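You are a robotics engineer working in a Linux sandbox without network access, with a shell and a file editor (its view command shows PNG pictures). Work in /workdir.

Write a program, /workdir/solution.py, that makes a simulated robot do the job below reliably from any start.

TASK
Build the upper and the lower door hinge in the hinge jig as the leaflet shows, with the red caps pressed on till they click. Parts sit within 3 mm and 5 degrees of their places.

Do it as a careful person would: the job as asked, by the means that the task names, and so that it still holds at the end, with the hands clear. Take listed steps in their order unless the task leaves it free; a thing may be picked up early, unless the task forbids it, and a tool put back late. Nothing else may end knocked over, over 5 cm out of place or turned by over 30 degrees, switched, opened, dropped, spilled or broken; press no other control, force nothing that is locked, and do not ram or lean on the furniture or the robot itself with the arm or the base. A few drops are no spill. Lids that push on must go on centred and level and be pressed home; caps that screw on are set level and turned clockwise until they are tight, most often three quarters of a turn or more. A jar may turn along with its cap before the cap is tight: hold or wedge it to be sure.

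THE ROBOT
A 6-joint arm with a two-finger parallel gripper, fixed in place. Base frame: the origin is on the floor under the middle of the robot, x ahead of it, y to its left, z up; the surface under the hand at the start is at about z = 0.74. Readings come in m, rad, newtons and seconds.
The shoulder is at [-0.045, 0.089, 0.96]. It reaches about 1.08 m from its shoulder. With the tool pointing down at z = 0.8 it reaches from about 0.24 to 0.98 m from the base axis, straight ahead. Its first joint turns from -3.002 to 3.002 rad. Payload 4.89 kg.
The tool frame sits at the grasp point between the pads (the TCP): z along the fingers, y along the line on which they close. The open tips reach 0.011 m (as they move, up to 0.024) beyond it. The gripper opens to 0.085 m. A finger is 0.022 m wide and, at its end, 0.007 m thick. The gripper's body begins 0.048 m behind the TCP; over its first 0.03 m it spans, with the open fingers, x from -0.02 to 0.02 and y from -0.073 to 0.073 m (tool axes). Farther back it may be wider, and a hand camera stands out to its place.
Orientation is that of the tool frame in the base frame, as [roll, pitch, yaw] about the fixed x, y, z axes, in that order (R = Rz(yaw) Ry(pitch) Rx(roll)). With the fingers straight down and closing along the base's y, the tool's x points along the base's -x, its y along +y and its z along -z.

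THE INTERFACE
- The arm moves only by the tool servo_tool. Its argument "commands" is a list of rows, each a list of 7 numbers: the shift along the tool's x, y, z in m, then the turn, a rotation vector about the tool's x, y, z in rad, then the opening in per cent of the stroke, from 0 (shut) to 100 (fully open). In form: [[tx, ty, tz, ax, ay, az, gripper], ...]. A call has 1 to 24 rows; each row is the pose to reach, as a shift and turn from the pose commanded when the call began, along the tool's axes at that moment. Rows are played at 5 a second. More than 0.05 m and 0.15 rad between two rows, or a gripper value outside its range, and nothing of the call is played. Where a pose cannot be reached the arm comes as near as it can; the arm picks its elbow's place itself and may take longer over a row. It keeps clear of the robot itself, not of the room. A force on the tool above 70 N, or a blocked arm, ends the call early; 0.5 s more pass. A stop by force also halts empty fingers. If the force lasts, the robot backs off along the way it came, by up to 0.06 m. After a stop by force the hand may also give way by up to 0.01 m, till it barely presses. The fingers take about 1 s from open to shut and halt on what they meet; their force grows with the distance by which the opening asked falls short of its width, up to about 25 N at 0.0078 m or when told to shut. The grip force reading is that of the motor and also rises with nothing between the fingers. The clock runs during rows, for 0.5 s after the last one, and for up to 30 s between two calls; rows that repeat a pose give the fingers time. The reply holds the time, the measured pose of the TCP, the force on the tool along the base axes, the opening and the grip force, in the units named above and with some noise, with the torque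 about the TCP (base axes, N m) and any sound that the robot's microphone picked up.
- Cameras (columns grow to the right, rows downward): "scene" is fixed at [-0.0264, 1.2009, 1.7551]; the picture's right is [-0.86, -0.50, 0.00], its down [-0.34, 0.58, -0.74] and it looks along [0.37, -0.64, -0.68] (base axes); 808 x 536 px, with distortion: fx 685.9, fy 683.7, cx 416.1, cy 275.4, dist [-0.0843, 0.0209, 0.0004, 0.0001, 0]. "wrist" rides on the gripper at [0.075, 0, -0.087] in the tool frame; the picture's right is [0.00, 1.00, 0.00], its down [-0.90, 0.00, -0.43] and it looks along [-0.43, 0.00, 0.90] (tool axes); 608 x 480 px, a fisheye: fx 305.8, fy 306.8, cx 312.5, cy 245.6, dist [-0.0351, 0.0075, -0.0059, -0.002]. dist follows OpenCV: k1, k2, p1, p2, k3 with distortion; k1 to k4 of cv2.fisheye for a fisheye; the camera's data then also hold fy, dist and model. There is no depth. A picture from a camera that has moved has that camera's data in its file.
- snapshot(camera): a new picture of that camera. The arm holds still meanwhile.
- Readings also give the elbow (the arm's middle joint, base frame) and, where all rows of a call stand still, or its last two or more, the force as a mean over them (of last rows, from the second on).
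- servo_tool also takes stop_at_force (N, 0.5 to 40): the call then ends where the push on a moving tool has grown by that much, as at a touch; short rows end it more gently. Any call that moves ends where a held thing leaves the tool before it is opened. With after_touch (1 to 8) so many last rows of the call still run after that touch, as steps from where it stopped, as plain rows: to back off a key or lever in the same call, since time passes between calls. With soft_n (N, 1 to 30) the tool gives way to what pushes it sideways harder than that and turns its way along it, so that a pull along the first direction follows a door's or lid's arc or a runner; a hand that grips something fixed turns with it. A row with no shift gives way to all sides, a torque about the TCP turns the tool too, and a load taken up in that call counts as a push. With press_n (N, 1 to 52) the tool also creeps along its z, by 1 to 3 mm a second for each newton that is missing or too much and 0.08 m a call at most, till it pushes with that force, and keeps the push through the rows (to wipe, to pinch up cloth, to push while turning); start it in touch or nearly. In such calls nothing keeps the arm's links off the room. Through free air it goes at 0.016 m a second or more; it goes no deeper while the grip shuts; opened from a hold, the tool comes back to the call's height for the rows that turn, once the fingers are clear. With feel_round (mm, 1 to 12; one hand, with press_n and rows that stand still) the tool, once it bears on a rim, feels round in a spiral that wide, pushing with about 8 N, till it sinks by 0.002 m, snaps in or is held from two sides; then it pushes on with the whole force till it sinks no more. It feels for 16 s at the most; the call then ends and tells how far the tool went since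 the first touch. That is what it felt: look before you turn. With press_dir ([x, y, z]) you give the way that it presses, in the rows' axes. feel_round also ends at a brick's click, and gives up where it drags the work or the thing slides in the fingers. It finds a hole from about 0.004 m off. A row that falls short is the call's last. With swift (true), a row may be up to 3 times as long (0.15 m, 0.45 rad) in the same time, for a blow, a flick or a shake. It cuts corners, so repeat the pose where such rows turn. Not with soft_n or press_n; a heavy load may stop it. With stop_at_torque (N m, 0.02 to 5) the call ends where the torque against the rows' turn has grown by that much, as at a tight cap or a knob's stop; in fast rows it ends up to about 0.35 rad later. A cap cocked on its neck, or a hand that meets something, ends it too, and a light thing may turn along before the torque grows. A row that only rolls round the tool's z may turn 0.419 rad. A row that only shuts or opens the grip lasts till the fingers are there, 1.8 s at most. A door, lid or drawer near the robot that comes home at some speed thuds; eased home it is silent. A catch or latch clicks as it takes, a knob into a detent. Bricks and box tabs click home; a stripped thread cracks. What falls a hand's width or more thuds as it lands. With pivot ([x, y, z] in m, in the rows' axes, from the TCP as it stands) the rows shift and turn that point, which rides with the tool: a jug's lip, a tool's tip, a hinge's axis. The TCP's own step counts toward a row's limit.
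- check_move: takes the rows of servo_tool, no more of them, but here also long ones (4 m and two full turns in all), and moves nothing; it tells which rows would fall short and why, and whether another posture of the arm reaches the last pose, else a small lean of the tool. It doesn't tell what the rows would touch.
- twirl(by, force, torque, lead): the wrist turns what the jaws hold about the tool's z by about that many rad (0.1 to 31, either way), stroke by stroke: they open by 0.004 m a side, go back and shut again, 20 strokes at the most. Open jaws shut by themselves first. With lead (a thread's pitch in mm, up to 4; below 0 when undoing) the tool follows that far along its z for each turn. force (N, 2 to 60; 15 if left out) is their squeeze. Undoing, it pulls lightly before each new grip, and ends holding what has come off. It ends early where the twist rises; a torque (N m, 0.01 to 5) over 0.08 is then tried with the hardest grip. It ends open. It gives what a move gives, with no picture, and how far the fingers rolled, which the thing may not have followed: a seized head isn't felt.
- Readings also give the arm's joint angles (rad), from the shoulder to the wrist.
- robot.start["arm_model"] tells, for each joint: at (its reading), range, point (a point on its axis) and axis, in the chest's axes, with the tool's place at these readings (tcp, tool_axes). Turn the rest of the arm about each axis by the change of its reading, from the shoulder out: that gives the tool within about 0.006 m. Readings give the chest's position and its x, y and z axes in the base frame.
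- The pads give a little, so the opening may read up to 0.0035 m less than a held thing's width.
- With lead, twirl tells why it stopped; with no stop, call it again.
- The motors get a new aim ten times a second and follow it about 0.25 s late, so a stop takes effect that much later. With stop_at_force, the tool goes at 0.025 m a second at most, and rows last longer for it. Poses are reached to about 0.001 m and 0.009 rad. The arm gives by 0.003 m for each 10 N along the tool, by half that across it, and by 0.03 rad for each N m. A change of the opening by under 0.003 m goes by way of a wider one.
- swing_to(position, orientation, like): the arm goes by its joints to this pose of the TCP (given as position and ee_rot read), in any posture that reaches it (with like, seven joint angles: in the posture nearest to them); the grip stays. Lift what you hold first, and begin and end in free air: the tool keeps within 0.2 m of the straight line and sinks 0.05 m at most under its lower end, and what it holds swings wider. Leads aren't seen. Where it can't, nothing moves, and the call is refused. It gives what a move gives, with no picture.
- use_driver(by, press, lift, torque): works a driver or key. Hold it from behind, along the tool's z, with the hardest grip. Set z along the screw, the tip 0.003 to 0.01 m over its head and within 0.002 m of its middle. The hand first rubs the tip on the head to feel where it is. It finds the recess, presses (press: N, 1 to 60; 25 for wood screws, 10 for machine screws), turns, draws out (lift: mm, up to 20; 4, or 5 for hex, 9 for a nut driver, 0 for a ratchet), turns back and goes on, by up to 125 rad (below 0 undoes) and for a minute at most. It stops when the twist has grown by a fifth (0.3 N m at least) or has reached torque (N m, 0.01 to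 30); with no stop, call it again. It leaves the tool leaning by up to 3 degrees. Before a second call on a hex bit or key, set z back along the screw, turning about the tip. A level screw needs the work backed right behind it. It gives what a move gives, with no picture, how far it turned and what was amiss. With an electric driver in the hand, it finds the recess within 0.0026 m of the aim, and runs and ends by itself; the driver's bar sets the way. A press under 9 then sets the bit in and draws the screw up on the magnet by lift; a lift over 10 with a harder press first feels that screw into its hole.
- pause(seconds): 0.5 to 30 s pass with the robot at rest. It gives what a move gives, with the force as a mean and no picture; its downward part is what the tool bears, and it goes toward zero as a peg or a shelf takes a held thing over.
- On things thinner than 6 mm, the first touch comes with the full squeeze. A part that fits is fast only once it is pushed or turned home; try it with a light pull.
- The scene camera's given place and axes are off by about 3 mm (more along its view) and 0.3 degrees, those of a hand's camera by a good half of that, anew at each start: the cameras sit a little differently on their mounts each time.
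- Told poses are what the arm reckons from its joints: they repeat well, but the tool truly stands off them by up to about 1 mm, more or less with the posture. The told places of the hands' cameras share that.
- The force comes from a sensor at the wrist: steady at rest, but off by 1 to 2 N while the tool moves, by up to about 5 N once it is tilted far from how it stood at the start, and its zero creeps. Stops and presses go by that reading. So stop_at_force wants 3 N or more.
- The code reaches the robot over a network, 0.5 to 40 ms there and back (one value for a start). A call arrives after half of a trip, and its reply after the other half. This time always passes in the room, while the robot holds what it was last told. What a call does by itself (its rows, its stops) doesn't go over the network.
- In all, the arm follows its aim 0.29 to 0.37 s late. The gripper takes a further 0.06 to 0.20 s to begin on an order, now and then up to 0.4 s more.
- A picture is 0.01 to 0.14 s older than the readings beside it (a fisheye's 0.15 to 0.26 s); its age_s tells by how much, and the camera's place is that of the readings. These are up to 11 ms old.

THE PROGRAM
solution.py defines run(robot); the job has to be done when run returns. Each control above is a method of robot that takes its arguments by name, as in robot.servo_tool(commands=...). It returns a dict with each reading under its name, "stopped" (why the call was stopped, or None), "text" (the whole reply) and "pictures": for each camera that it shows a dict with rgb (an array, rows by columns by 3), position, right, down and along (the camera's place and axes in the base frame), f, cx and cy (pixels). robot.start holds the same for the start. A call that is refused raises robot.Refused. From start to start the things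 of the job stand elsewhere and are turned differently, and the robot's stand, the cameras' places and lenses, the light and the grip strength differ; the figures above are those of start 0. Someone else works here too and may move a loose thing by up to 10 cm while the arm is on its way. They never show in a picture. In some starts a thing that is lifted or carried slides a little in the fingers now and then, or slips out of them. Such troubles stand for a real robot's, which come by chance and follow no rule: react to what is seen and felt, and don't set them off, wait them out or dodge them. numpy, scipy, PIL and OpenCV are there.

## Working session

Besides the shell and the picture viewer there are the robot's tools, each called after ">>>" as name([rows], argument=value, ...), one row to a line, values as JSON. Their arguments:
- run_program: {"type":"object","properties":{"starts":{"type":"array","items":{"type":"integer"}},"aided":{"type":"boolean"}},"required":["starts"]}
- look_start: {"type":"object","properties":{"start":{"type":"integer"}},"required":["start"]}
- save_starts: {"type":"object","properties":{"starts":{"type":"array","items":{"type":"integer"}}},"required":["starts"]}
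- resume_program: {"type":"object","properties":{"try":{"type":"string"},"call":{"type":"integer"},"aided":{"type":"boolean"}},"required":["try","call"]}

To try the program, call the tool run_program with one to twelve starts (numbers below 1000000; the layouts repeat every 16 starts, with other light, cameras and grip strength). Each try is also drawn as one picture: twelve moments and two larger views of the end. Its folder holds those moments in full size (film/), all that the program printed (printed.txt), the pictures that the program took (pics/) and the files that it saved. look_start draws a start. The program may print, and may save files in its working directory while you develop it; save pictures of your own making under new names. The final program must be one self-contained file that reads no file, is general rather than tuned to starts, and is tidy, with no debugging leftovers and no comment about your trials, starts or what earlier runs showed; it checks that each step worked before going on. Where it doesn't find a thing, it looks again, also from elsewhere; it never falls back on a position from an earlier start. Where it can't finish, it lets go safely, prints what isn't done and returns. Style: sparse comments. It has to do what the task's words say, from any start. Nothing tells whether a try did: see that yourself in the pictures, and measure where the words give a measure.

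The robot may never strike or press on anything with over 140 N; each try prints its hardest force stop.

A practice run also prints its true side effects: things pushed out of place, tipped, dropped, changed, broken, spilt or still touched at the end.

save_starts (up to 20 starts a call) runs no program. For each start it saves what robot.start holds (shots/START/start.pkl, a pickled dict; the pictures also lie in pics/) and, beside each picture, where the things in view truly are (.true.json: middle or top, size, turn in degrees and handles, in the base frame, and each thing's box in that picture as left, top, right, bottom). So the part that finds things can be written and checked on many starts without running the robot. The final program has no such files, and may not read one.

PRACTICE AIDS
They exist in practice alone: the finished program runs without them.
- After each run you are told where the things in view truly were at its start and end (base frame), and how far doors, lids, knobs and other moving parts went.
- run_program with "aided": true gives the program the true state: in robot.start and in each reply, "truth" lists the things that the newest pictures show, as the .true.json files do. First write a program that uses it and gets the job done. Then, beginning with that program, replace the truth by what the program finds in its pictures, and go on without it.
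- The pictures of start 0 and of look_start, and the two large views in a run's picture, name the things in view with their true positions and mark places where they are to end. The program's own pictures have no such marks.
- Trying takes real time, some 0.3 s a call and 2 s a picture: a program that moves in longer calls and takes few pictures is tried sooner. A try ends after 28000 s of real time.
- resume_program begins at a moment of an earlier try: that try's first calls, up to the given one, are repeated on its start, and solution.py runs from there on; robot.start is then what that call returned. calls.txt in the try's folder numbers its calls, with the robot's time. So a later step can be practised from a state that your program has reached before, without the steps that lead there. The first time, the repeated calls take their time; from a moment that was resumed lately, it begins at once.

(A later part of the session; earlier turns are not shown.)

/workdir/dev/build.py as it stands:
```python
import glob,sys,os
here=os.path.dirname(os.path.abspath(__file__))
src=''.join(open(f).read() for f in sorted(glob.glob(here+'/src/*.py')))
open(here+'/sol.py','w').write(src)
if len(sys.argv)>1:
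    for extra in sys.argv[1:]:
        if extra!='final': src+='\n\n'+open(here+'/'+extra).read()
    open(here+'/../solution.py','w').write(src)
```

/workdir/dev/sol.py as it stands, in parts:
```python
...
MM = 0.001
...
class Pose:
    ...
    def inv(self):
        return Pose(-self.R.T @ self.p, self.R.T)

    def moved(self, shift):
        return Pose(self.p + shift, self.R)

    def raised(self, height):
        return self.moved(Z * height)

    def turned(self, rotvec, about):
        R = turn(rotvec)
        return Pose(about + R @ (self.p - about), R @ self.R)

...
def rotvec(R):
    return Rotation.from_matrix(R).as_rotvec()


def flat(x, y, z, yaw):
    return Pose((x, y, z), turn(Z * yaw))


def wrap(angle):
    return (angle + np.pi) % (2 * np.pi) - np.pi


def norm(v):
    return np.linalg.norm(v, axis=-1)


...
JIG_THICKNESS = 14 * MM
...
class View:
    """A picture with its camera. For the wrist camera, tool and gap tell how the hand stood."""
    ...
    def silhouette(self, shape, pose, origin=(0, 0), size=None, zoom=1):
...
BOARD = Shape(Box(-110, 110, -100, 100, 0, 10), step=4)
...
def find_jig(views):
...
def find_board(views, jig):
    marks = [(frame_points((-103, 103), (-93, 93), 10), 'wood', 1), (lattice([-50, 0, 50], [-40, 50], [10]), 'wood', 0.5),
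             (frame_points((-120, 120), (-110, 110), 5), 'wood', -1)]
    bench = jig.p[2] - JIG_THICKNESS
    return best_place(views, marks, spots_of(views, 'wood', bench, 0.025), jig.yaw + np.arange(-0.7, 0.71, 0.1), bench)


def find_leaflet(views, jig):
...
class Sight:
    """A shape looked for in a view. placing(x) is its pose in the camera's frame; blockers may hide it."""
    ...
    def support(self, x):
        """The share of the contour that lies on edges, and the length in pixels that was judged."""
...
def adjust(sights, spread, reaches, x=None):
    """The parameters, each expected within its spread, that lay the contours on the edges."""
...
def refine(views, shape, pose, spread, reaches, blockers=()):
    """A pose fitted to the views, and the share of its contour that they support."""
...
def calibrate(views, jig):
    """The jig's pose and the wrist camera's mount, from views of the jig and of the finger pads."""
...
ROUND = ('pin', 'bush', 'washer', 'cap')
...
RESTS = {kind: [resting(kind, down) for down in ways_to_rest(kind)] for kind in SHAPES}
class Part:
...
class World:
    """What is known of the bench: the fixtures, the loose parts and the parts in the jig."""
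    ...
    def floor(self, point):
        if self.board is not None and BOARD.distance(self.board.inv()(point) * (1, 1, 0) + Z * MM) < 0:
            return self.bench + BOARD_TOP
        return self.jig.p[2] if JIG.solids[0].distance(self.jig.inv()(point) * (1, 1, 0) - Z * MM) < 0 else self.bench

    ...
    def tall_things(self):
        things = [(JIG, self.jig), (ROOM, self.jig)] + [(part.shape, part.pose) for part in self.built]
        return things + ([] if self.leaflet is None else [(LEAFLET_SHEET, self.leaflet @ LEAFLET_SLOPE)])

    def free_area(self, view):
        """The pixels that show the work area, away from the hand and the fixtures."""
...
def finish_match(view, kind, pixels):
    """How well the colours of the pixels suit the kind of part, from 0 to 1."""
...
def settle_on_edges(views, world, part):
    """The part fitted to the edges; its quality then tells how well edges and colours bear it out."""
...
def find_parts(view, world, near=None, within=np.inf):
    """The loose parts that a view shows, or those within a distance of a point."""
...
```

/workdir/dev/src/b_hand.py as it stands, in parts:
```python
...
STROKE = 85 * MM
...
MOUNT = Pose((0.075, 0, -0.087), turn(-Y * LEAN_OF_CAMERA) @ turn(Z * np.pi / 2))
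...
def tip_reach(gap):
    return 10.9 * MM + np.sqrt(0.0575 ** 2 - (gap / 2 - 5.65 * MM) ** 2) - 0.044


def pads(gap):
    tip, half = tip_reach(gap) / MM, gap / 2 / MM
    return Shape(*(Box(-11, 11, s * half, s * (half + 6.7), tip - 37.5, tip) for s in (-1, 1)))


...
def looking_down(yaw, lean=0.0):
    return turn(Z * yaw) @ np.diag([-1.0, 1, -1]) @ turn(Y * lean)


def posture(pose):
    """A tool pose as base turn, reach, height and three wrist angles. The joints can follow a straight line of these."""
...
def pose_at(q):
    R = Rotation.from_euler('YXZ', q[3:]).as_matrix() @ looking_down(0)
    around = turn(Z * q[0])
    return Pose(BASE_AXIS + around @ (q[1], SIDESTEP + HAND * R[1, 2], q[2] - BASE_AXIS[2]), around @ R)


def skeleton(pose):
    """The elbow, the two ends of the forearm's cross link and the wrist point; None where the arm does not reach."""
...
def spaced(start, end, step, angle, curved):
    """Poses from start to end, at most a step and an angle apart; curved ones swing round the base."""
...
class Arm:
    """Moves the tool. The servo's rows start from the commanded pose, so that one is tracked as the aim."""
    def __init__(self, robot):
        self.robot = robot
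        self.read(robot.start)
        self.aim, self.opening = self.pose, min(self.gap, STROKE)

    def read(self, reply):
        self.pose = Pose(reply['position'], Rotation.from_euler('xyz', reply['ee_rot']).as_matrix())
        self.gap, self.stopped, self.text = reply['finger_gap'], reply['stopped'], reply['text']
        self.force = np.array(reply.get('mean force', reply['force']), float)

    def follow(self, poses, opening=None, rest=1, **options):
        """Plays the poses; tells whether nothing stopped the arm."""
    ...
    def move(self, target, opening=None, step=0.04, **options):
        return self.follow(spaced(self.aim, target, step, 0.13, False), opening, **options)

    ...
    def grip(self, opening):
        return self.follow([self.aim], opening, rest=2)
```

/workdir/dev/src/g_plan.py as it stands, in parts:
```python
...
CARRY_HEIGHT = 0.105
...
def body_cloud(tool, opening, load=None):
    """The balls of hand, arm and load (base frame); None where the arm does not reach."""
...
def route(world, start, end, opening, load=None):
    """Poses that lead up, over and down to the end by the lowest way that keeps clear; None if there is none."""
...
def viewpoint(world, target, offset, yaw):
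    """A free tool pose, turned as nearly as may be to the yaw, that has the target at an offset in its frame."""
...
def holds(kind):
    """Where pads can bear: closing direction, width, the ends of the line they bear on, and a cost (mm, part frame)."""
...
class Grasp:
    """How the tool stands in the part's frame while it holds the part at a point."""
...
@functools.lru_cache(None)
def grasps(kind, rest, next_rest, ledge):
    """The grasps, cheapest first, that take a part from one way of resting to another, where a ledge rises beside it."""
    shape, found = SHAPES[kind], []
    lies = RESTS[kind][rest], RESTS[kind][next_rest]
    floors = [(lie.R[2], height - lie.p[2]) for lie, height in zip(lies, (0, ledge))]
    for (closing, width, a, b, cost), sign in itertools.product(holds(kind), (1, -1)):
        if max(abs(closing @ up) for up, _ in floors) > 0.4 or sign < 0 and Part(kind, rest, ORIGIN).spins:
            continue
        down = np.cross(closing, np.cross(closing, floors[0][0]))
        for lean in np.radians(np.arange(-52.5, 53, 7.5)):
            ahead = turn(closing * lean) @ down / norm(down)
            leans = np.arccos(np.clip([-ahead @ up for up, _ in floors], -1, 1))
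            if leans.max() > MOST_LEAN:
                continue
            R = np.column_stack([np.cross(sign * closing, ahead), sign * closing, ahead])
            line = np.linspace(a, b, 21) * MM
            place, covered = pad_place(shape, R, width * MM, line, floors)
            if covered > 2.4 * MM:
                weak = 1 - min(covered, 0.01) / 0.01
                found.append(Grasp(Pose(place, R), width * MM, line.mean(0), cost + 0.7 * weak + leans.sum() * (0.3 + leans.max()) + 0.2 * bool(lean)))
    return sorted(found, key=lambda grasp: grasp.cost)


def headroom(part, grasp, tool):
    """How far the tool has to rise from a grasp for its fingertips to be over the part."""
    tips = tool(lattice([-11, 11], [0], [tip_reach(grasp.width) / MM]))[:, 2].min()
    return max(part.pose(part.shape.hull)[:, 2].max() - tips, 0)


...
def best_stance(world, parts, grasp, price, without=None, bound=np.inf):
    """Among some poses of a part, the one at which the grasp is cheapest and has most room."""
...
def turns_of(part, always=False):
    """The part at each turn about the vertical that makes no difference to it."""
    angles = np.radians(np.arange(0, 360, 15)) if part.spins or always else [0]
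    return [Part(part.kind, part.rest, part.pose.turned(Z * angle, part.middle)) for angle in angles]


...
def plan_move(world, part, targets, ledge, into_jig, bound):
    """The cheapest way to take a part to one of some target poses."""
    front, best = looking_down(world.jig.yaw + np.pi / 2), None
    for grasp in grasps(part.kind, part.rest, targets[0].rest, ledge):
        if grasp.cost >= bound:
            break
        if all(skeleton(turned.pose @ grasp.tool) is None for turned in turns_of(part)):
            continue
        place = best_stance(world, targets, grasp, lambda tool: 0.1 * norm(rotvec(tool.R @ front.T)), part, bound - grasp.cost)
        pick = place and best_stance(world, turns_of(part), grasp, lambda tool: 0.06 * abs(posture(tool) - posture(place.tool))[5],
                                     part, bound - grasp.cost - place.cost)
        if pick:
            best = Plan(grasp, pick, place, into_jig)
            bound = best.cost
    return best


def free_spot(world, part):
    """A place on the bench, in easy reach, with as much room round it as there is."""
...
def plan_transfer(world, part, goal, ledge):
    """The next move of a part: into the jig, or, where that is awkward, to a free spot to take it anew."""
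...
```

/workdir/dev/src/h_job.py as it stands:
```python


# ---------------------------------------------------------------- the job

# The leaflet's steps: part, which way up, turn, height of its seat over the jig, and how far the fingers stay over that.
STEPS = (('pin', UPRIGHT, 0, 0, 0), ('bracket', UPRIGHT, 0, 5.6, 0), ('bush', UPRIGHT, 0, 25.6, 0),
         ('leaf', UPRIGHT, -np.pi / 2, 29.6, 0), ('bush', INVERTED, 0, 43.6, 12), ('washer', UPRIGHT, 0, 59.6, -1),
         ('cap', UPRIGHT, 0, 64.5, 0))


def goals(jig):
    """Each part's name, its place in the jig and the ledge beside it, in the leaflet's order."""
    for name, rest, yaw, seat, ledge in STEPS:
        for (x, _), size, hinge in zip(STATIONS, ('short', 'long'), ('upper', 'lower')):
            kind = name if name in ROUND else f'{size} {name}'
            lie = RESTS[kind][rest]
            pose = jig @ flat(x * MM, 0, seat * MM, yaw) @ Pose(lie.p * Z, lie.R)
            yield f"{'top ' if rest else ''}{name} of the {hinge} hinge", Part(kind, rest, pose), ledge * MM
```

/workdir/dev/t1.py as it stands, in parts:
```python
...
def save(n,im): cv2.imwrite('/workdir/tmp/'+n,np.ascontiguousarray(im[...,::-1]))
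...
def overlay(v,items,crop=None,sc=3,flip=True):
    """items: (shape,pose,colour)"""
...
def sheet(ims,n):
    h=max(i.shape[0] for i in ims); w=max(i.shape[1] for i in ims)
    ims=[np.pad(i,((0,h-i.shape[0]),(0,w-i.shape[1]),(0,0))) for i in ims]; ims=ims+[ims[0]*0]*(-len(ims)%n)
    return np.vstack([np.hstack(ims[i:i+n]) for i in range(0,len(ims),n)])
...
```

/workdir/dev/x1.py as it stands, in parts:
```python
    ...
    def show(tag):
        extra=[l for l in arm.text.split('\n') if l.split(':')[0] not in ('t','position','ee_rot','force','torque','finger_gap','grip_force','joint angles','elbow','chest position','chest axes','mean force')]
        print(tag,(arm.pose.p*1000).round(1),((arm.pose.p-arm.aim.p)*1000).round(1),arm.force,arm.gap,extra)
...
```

```bash
cd /workdir/dev; python - <<'E'
s=open('src/b_hand.py').read()
s=s.replace("""        self.robot = robot
        self.read(robot.start)""","""        self.robot, self.clicked = robot, False
        self.read(robot.start)""")
s=s.replace("""        self.force = np.array(reply.get('mean force', reply['force']), float)
""","""        self.force = np.array(reply.get('mean force', reply['force']), float)
        self.clicked |= any(line.startswith('heard') and ('snap' in line or 'click' in line) for line in self.text.splitlines())
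""")
s+='''
    def settle(self, target, point, tolerance):
        """Takes up what is left between where a point of the tool is and where it should be."""
        if norm(self.pose(point) - target(point)) > tolerance:
            self.aim = self.pose
            self.move(target)
'''
open('src/b_hand.py','w').write(s)
s=open('src/g_plan.py').read()
s=s.replace("def grasps(kind, rest, next_rest, ledge):","def grasps(kind, rest, next_rest, ledge, hollow=0):")
s=s.replace('''"""The grasps, cheapest first, that take a part from one way of resting to another, where a ledge rises beside it."""''','''"""The grasps, cheapest first, that take a part from one way of resting, over a hollow, to another, beside a ledge."""''')
s=s.replace("zip(lies, (0, ledge))","zip(lies, (-hollow, ledge))")
s=s.replace("""    for grasp in grasps(part.kind, part.rest, targets[0].rest, ledge):""","""    on_peg = part.pose(part.shape.hull)[:, 2].min() > world.floor(part.middle) + 0.005
    for grasp in grasps(part.kind, part.rest, targets[0].rest, ledge, 0.004 * on_peg):""")
open('src/g_plan.py','w').write(s)
s=open('src/h_job.py').read()
s=s.replace("59.6, -1)","59.6, -2)")
s+='''

PIN_TIP, RING_HEIGHT = 74 * MM, 4 * MM
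SURVEY = ((-0.33, -0.14), (-0.33, 0.15), (0.0, 0.17), (0.33, 0.15), (0.33, -0.14), (0.0, -0.17))


class Trouble(Exception):
    """A step went wrong; it may be tried again."""


def tool_yaw(tool):
    return np.arctan2(-tool.R[0, 1], tool.R[1, 1])


def seen_at(distance, angle):
    """The point of the tool frame at a distance from the camera and an angle from the fingers' direction."""
    return MOUNT.p + distance * np.array([-np.sin(angle), 0, np.cos(angle)])


class Builder:
    def __init__(self, robot):
        self.robot, self.arm = robot, Arm(robot)
        self.mount, self.tint = MOUNT, None
        self.world = self.load = self.grasp = None
        self.surveys = 0

    # ------------------------------------------------------------ moving and looking

    def picture(self, camera='wrist'):
        picture = self.robot.snapshot(camera=camera)['pictures'][camera]
        return View(picture, self.arm.pose, self.arm.gap, self.mount, self.tint) if camera == 'wrist' else View(picture)

    def travel(self, target, opening=None):
        width = self.arm.gap if opening is None else opening
        path = route(self.world, self.arm.aim, target, width, self.load)
        if path is None:
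            raise Trouble('there is no clear way for the arm')
        if not self.arm.follow(path, opening, rest=2):
            self.confirm_load()
            raise Trouble(f'the arm was {self.arm.stopped}')

    def rise(self):
        lowest = body_cloud(self.arm.aim, self.arm.gap, self.load)
        lowest = self.arm.aim.p[2] - 0.05 if lowest is None else (lowest[:, 2] - lowest[:, 3]).min()
        height = self.world.bench + CARRY_HEIGHT - lowest
        if height > MM:
            first = self.arm.aim.raised(min(height, 0.012))
            self.arm.follow([first] + spaced(first, self.arm.aim.raised(height), 0.03, 0.1, False), rest=2)

    def look_at(self, target, distance, angle, yaw):
        tool = viewpoint(self.world, target, seen_at(distance, angle), yaw)
        if tool is None:
            return None
        self.travel(tool, STROKE)
        return self.picture()

    # ------------------------------------------------------------ finding things

    def locate_jig(self):
        """Finds the jig from afar; where the arm hides it, the arm draws back and looks from other sides."""
        start, arm = self.robot.start['pictures'], self.arm
        scene, wrist = View(start['scene']), View(start['wrist'], arm.pose, arm.gap)
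        self.tint = wrist.tint
        for spin in (0, 1.5, -1.5, 2.8, None):
            jig, quality = max((find_jig([view]) for view in (scene, wrist)), key=lambda found: found[1])
            if quality > 0.38:
                return jig, scene
            if spin is not None:
                base = posture(arm.aim)[0]
                arm.follow(spaced(arm.aim, pose_at([base, 0.42, 1.2, -0.3, 0, spin]), 0.045, 0.135, True), STROKE, rest=2)
                scene, wrist = self.picture('scene'), self.picture()
        raise Trouble('the jig is not to be seen')

    def get_bearings(self):
        """Measures the jig, and the wrist camera's seat with it, from four sides."""
        jig, scene = self.locate_jig()
        self.world = World(jig)
        self.find_fixtures([scene])
        for attempt in range(3):
            front, views = self.world.jig.yaw + np.pi / 2, []
            yaws = sorted(front + attempt + np.arange(4) * np.pi / 2, key=lambda yaw: wrap(yaw - posture(self.arm.aim)[0]))
            if tool_yaw(self.arm.aim) > posture(self.arm.aim)[0]:
                yaws.reverse()
            for yaw in yaws:
                views.append(self.look_at(self.world.jig((0.025, 0.01, 0.015)), 0.17, 0.3, yaw))
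                if len(views) == 1 and views[0] is not None:
                    jig, quality = find_jig(views)
                    self.world.jig = jig if quality > 0.4 else self.world.jig
            jig, mount, quality = calibrate([view for view in views if view], self.world.jig)
            if quality > 0.6:
                self.world.jig, self.mount = jig, mount
                return
        raise Trouble('the jig could not be measured')

    def find_fixtures(self, views):
        world = self.world
        board, quality = find_board(views, world.jig)
        if quality > 0.25:
            world.board = board
            if views[0].fisheye:
                world.board, _ = refine(views, BOARD, board, (0.005, 0.005, 1e-4, 1e-4, 1e-4, 0.03), (6, 4, 3, 2), world.tall_things())
        leaflet, quality = find_leaflet(views, world.jig)
        if quality > 0.25:
            world.leaflet = leaflet

    def survey(self):
        """Looks over the whole bench, each time from somewhat different places."""
        front, views = self.world.jig.yaw + np.pi / 2, []
        shift, spin, distance = (((0, 0), 0, 0.29), ((0.08, 0.05), 1.2, 0.25), ((-0.08, -0.05), -1.2, 0.25))[self.surveys % 3]
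        self.surveys += 1
        for place in SURVEY:
            views.append(self.look_at(self.world.jig((*np.add(place, shift), -JIG_THICKNESS)), distance, 0.12, front + spin))
        views = [view for view in views if view]
        self.find_fixtures(views)
        for view in views:
            self.notice(view)

    def notice(self, view, near=None, within=np.inf):
        """Brings the list of loose parts up to date with a view."""
        world = self.world
        found, known, figure = find_parts(view, world, near, within), world.free_area(view), world.figure(view)
        for old in list(world.loose):
            twins = [new for new in found
                     if norm((new.middle - old.middle)[:2]) < (0.02 if old.kind in ROUND or new.kind in ROUND else 0.035)]
            outline = view.silhouette(old.shape, old.pose) > 0
            if twins and old.distance < 0.8 * min(new.distance for new in twins) and old.quality > 0.6:
                found = [new for new in found if new not in twins]
            elif twins or (norm(old.middle - view.pose.p) < 0.45 and outline.any() and known[outline].mean() > 0.8
                           and figure[outline & known].mean() < 0.12):
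                world.loose.remove(old)
        world.loose += found
        return found

    def candidates(self, goal, choosy):
        """The loose parts that would do for a goal, the most promising first."""
        parts = [part for part in self.world.loose
                 if part.kind == goal.kind and not (choosy and part.kind == 'bush' and part.rest == 1 - goal.rest)]
        return sorted(parts, key=lambda part: 0.3 * (part.rest != goal.rest) - min(part.quality, 0.7)
                      + 0.1 * norm((part.middle - self.arm.pose.p)[:2]))

    def seek(self, goal, ledge, last_place):
        """A part for the goal, as seen just now from straight above, and that view."""
        world, surveys = self.world, self.surveys
        around = []
        for _ in range(24):
            parts = self.candidates(goal, self.surveys == surveys)
            if last_place is not None and not any(norm((part.middle - last_place)[:2]) < 0.15 for part in parts):
                around, last_place = [(last_place, tool_yaw(self.arm.aim) + spin) for spin in (2.2, 0)], None
            if around:
                place, yaw = around.pop()
                view = self.look_at(place, 0.27, 0.1, yaw)
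                if view and any(part.kind == goal.kind for part in self.notice(view, place, 0.25)):
                    around = []
                continue
            if not parts:
                if self.surveys - surveys == 3:
                    break
                self.survey()
                continue
            part, last_place = parts[0], None
            plan = plan_transfer(world, part, goal, ledge)
            view = self.look_at(part.middle, 0.19, 0, tool_yaw(plan.pick.tool if plan else self.arm.aim))
            world.loose.remove(part)
            if view is None:
                continue
            found = self.notice(view, part.middle, 0.16)
            for new in self.candidates(goal, self.surveys == surveys):
                if new in found and new.quality > 0.58 and norm((new.middle - part.middle)[:2]) < 0.03:
                    return new, view
            last_place = part.middle
        raise Trouble('it is nowhere to be seen')

    # ------------------------------------------------------------ handling

    def take(self, part, plan, view):
        """Hovers over the part, makes sure that it is still there, and grips it."""
        arm, world, grasp, pick = self.arm, self.world, plan.grasp, plan.pick
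        height = max(headroom(part, grasp, pick.tool) + 0.016, 0.035)
        self.travel(pick.tool.raised(height), pick.opening)
        close = self.picture()
        now = settle_on_edges([close], world, pick.part)
        if now.quality < 0.5 or norm(now.middle - part.middle) > 0.003:
            world.loose.remove(part)
            self.notice(close, part.middle, 0.15)
            raise Trouble('it is no longer where it was')
        now = settle_on_edges([view, close], world, now)
        tool = now.pose @ grasp.tool
        arm.move(tool.raised(height - 0.008))
        arm.move(tool, stop_at_force=6)
        if arm.pose.p[2] > tool.p[2] + 0.002:
            raise Trouble('the fingers met something')
        arm.settle(tool, Z * 0.02, 0.9 * MM)
        off = (arm.pose.inv() @ now.pose)(grasp.point) - grasp.tool.inv()(grasp.point)
        arm.grip(0)
        if not -0.0036 < arm.gap - grasp.width < 0.0016:
            arm.grip(pick.opening)
            raise Trouble('the fingers did not close on it as they should')
        world.loose.remove(part)
        self.load, self.grasp = Part(part.kind, plan.place.part.rest, grasp.tool.inv().moved(off * (1, 0, 1))), grasp
        self.rise()
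        self.confirm_load()

    def confirm_load(self):
        if self.load is not None and self.arm.gap < self.grasp.width - 0.004:
            self.load = None
            raise Trouble('it slipped from the fingers')

    def measure_load(self):
        """Looks whether the part has slid or swung between the pads, and takes that into account."""
        view, load = self.picture(), self.load
        point, camera = load.pose(self.grasp.point), self.mount.inv()
        held = lambda x: load.pose.turned(Y * x[2], point).moved((x[0], 0, x[1]))
        sight = Sight(view, load.shape, lambda x: camera @ held(x), [(pads(view.gap), view.tool)], view.beside_links)
        x = adjust([sight], (0.4 * MM, 0.3 * MM, 0.005), (3, 2))
        plain = best = sight.support(x)[0]
        for start in itertools.product((0, -0.004, 0.004), (0, -0.003, 0.003, 0.006), (0, -0.12, 0.12)):
            trial = adjust([sight], (0.004, 0.004, 0.1), (5, 3, 2), start)
            share = sight.support(trial)[0]
            if share > max(best, plain + 0.08):
                x, best = trial, share
        load.pose, load.quality = held(x), best
        return best > 0.45

    def lower(self, seat, entry):
        """Lowers the load by touch, slowly where it may catch; tells how far short of the seat it stopped."""
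        arm = self.arm
        heights, height = [], arm.aim.p[2] - seat.p[2]
        while height > -0.004:
            height -= 0.002 if height > entry - 0.004 or height < 0.018 else 0.005
            heights.append(arm.aim.raised(seat.p[2] + height - arm.aim.p[2]))
        if heights:
            arm.follow(heights, stop_at_force=5)
        self.confirm_load()
        return arm.pose.p[2] - seat.p[2]

    def aim_load(self, target, entry):
        """Brings the load over its target; returns the tool's pose at the seat."""
        self.travel((target.pose @ self.load.pose.inv()).raised(entry + 0.016))
        self.confirm_load()
        self.measure_load()
        seat = target.pose @ self.load.pose.inv()
        if skeleton(seat) is None:
            raise Trouble('it has swung too far in the fingers')
        self.arm.move(seat.raised(entry + 0.003))
        self.arm.settle(seat.raised(entry + 0.003), self.load.pose.p, 0.7 * MM)
        return seat

    def let_go(self, opening):
        self.arm.grip(opening)
        self.load = None
        self.rise()

    def set_down(self, place):
        self.lower(self.aim_load(place.part, 0.003), 0.003)
        self.let_go(place.opening)
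        self.world.loose.append(Part(place.part.kind, place.part.rest, place.part.pose, 0.7, 0.3))

    def insert(self, place):
        """Puts the load on its seat in the jig; tells whether it was felt to get there."""
        arm, goal = self.arm, place.part
        bottom = goal.pose(goal.shape.hull)[:, 2].min() - self.world.jig.p[2]
        entry = RING_HEIGHT if goal.kind == 'pin' else PIN_TIP - bottom
        arm.clicked = False
        for _ in range(3):
            seat = self.aim_load(goal, entry)
            short = self.lower(seat, entry)
            for _ in range(3):
                if short < 0.002 or arm.clicked:
                    break
                arm.follow([arm.aim], rest=2, press_n=9, feel_round=3, press_dir=list(map(float, -Z @ arm.aim.R)))
                self.confirm_load()
                before, short = short, self.lower(seat, entry)
                if short > before - 0.001:
                    break
            if short < max(entry - 0.005, 0.002) or arm.clicked:
                break
            arm.shift(Z * 0.015)
        else:
            raise Trouble('it does not go on')
        if goal.kind == 'cap':
            self.press(15)
        self.let_go(place.opening)
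        return short < 0.002

    def press(self, force):
        """Pushes down, a little at a time, till the cap clicks or the force is reached."""
        arm, pushed = self.arm, 0
        while not arm.clicked and arm.force[2] < force and pushed < force / 1500:
            pushed += 0.003
            arm.shift(-Z * 0.003, rest=2)
        if arm.force[2] > 4:
            arm.shift(Z * min(pushed, arm.force[2] / 2500))

    def press_cap(self, goal):
        """Presses on the cap's top with the shut fingertips."""
        top = Pose(goal.pose(Z * (goal.shape.high[2] + tip_reach(0))), looking_down(self.world.jig.yaw + np.pi / 2))
        self.travel(top.raised(0.025), 0)
        self.arm.move(top.raised(-0.003), step=0.003, stop_at_force=5)
        self.press(45)
        home = self.arm.pose.p[2] < top.p[2] + 0.0012
        self.rise()
        return self.arm.clicked or home

    def check_seat(self, goal):
        """How high over its seat the part is seen to be; None if it is not on the spot."""
        view, world = self.picture(), self.world
        fits = []
        for height in (0, 0.004, 0.008, 0.012):
            pose, share = refine([view], goal.shape, goal.pose.raised(height), (0.5 * MM, 0.5 * MM, 0.0015, 0.015, 0.015, 0.02),
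                                 (4, 3, 2), world.tall_things())
            fits.append((share - 0.06 * (height > 0), pose))
        share, pose = max(fits, key=lambda fit: fit[0])
        colour = finish_match(view, goal.kind, (view.silhouette(goal.shape, pose) > 0) & view.open)
        return pose.p[2] - goal.pose.p[2] if share * (0.5 + 0.5 * colour) > 0.4 else None

    def fit(self, goal, ledge):
        """One step of the leaflet, with further tries where something goes wrong."""
        world, last_place, trouble = self.world, None, None
        for _ in range(10):
            try:
                part, view = self.seek(goal, ledge, last_place)
                plan, last_place = plan_transfer(world, part, goal, ledge), part.middle
                if plan is None:
                    raise Trouble('the hand cannot get at it')
                self.take(part, plan, view)
                if not plan.into_jig:
                    self.set_down(plan.place)
                    last_place = None
                    continue
                last_place = goal.middle
                felt = self.insert(plan.place)
                height = self.check_seat(goal)
                if goal.kind == 'cap' and height is not None and not self.arm.clicked:
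                    felt = self.press_cap(goal)
                if felt or height is not None and height < 0.0025:
                    world.built.append(goal)
                    return
                raise Trouble('it is not on its seat')
            except (Trouble, self.robot.Refused) as error:
                trouble = error
                last_place = self.arm.pose.p * (1, 1, 0) + Z * world.bench
                self.free_hand()
        raise Trouble(trouble)

    def free_hand(self):
        """Takes the hand up, and sets down what it still holds."""
        self.rise()
        if self.load is not None:
            x, y, _ = free_spot(self.world, None)
            part = Part(self.load.kind, self.load.rest, flat(x, y, self.world.bench, 0) @ RESTS[self.load.kind][self.load.rest])
            place = best_stance(self.world, turns_of(part, True), self.grasp, lambda tool: norm(rotvec(tool.R @ self.arm.aim.R.T)))
            if place:
                self.set_down(place)


def run(robot):
    builder, steps = Builder(robot), None
    try:
        builder.get_bearings()
        builder.survey()
        steps = list(goals(builder.world.jig))
        while steps:
            builder.fit(*steps[0][1:])
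            steps.pop(0)
        print('Both hinges are built.')
    except (Trouble, robot.Refused) as trouble:
        if steps is None:
            print(f'Nothing is built: {trouble}.')
        else:
            print(f'Stopped at the {steps[0][0]}: {trouble}. Not done: {", ".join(step[0] for step in steps)}.')
'''
open('src/h_job.py','w').write(s)
E
cat > trace.py <<'E'
import pickle as _pk, time as _tm, traceback as _tb
_LOG=[]; _T=[0.0]; _N=[0]; _VIEWS=[]
def _ps(P): return f'({P.p[0]*1e3:.1f},{P.p[1]*1e3:.1f},{P.p[2]*1e3:.1f}) y{np.degrees(P.yaw):.1f} t{np.degrees(np.arccos(np.clip(P.R[2,2],-1,1))):.1f}'
def _f(a):
    if isinstance(a,Part): return f'{a.kind}/{a.rest} {_ps(Pose(a.middle,a.pose.R))} q{a.quality:.2f}'
    if isinstance(a,Pose): return _ps(a)
    if isinstance(a,Plan): return f"plan c{a.cost:.2f} w{a.grasp.width*1e3:.0f} pick {_ps(a.pick.tool)} o{a.pick.opening*1e3:.0f} {'jig' if a.into_jig else 'SPOT'} {_ps(a.place.tool)}"
    if isinstance(a,(list,tuple)): return '['+', '.join(_f(x) for x in a if not isinstance(x,View))+']'
    if isinstance(a,(float,np.floating)): return f'{a:.4f}'
    return str(a)
def _say(*a): print(f'[{_N[0]:3d} {_T[0]:5.0f}s]',*a)
class _Spy:
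    def __init__(s,r): s._r=r; s.start=r.start; s.Refused=r.Refused
    def __getattr__(s,n):
        def call(**k):
            try: r=getattr(s._r,n)(**k)
            except s.Refused as e: _say('REFUSED',n,e); raise
            _N[0]+=1; _T[0]=r.get('t',_T[0])
            _LOG.append((n,k,{**r,'pictures':{c:{a:b for a,b in p.items() if a!='rgb'} for c,p in r.get('pictures',{}).items()}}))
            if r.get('stopped') and 'as much as was asked' not in r['stopped']: _say('   STOP',r['stopped'][:110],r['position'],r['force'])
            if r.get('heard'): _say('   HEARD',r['heard'])
            return r
        return call
def _wrap(cls,name,show):
    fn=getattr(cls,name) if cls else globals()[name]
    def w(*a,**k):
        t=_tm.process_time()
        try: r=fn(*a,**k)
        except Trouble as e:
            if not getattr(e,'said',0): _say('TROUBLE in',name,e); e.said=1
            raise
        m=show(a,r)
        if m is not None: _say(name,m,f'<{_tm.process_time()-t:.1f}s>' if _tm.process_time()-t>2 else '')
        return r
    setattr(cls,name,w) if cls else globals().__setitem__(name,w)
def _keep(a,r):
    b=a[0]; w=b.world
    _VIEWS.append(dict(call=_N[0],cam='wrist' if r.fisheye else 'scene',tool=(b.arm.pose.p,b.arm.pose.R),gap=b.arm.gap,mount=(b.mount.p,b.mount.R),tint=b.tint,by=_tb.extract_stack()[-3].name,
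        load=b.load and (b.load.kind,b.load.pose.p,b.load.pose.R,b.grasp.point),
        world=w and dict(**{k:getattr(w,k) and (getattr(w,k).p,getattr(w,k).R) for k in('jig','board','leaflet')},**{k:[(p.kind,p.rest,p.pose.p,p.pose.R,p.quality,p.distance) for p in getattr(w,k)] for k in('loose','built')})))
_wrap(Builder,'picture',_keep)
for _n in ('find_jig','find_board','find_leaflet'): _wrap(None,_n,lambda a,r:_f(r))
_wrap(None,'calibrate',lambda a,r:f'{_ps(r[0])} {((MOUNT.inv()@r[1]).p*1e3).round(1)} {(rotvec((MOUNT.inv()@r[1]).R)*1e3).round(1)} q{r[2]:.2f}')
_wrap(Builder,'survey',lambda a,r:'\n      '+'\n      '.join(_f(p)+f' d{p.distance:.2f}' for p in sorted(a[0].world.loose,key=lambda p:p.kind)))
_wrap(Builder,'seek',lambda a,r:_f(r[0]))
_wrap(Builder,'take',lambda a,r:f'{_f(a[2])} gap {a[0].arm.gap*1e3:.1f}')
_ml=Builder.measure_load
def _ml2(b):
    p=b.load.pose; r=_ml(b); pt=b.grasp.point
    _say('in hand',((b.load.pose(pt)-p(pt))*1e3).round(1),f'{np.degrees(rotvec(b.load.pose.R@p.R.T)[1]):.1f}deg q{b.load.quality:.2f}'); return r
Builder.measure_load=_ml2
_wrap(Builder,'lower',lambda a,r:f'short {r*1e3:.1f} off {((a[0].arm.pose.p-a[1].p)*1e3).round(1)[:2]} f{a[0].arm.force}')
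_wrap(Builder,'check_seat',lambda a,r:f'{r if r is None else round(r*1e3,1)}')
for _n in ('travel','insert','confirm_load','aim_load','get_bearings'): _wrap(Builder,_n,lambda a,r:None)
_wrap(Builder,'press_cap',lambda a,r:r)
_wrap(Builder,'fit',lambda a,r:f'=== DONE {a[1].kind}')
_run=run
def run(robot):
    try: _run(_Spy(robot))
    except Exception: print(_tb.format_exc())
    finally:
        _say('cpu',round(_tm.process_time()))
        _pk.dump((_LOG,_VIEWS,{**robot.start,'pictures':{c:{a:b for a,b in p.items() if a!='rgb'} for c,p in robot.start['pictures'].items()}}),open('log.pkl','wb'))
        print('\n'*3+' '*3000)
E
mv trace.py spy.py; python build.py spy.py; cat > t12.py <<'E'
from t1 import *
import time
log=pickle.load(open('../runs/005_start0/log.pkl','rb'))
M=MOUNT@Pose(np.array([1.65,2.35,-2.1])*MM)
class B(Builder):
    def __init__(s): s.mount=M
    def picture(s): return s.v
b=B(); W=b.world=World(flat(.58042,.2725,.7546,np.radians(-90.04))); G=list(goals(W.jig)); ims=[]
spec={'pin':(10,48,0),'sbr':(56,16,40),'lbr':(56,16,60),'bush':(14,6,0),'sleaf':(48,16,40),'lleaf':(48,16,60),'top':(24,12.5,0),'washer':(26,.5,0),'cap':(22,3,0)}
for n,(name,goal,ledge) in enumerate(G):
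    tag,p,R,gap,snap=log[3*n]; w,tz,L=spec[tag]
    b.v=View(snap['pictures']['wrist'],Pose(p,R),gap,M)
    lie=RESTS[goal.kind][goal.rest]
    tool=Pose((0,L*MM,tz*MM+tip_reach(w*MM)),looking_down(np.pi/2))
    held=tool.inv()@Pose(lie.p*Z,lie.R)
    b.load=Part(goal.kind,goal.rest,held); b.grasp=Grasp(held.inv(),w*MM,held.inv()(Z*.015),0)
    t=time.time(); b.measure_load(); pt=b.grasp.point
    print(name,((b.load.pose(pt)-held(pt))*1e3).round(1),f'{np.degrees(rotvec(b.load.pose.R@held.R.T)[1]):.1f}deg q{b.load.quality:.2f} {time.time()-t:.1f}s',end='   ')
    ims.append(overlay(b.v,[(goal.shape,b.v.tool@b.load.pose,(255,0,255))],90,2))
    tag,p,R,gap,snap=log[3*n+2]; b.v=View(snap['pictures']['wrist'],Pose(p,R),gap,M)
    h=b.check_seat(goal); print('seat',h and round(h*1e3,1)); W.built.append(goal)
save('a.png',sheet(ims,5))
E
python t12.py
```

```text
pin of the upper hinge [-0.5  0.   0.1] -0.4deg q0.75 0.2s   seat 0.5
pin of the lower hinge [0.1 0.  0.3] -0.3deg q0.71 0.2s   seat 0.1
bracket of the upper hinge [-0.1  0.   0.1] -0.3deg q0.57 0.3s   seat 1.0
bracket of the lower hinge [-0.   0.   1.2] 3.7deg q0.68 0.3s   seat 0.3
bush of the upper hinge [-3.6  0.   4.9] 0.9deg q0.71 0.2s   seat -0.2
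bush of the lower hinge [0.1 0.  0. ] 0.0deg q0.13 0.1s   seat None
leaf of the upper hinge [ 0.1  0.  -0.9] -0.5deg q0.62 0.3s   seat -1.5
leaf of the lower hinge [ 0.4  0.  -0.6] -0.2deg q0.62 0.3s   seat -1.7
top bush of the upper hinge [-1.6  0.   3.2] -2.8deg q0.85 0.2s   seat -0.0
top bush of the lower hinge [-0.5  0.   0.1] -0.1deg q0.78 0.2s   seat -1.7
washer of the upper hinge [-3.   0.   4.8] -4.5deg q0.85 0.2s   seat 0.1
washer of the lower hinge [-3.2  0.   5.1] -1.8deg q0.82 0.2s   seat -2.3
cap of the upper hinge [-0.8  0.  -0. ] -0.1deg q0.81 0.2s   seat -0.9
cap of the lower hinge [-0.3  0.   0.2] -0.2deg q0.77 0.2s   seat -0.3
```

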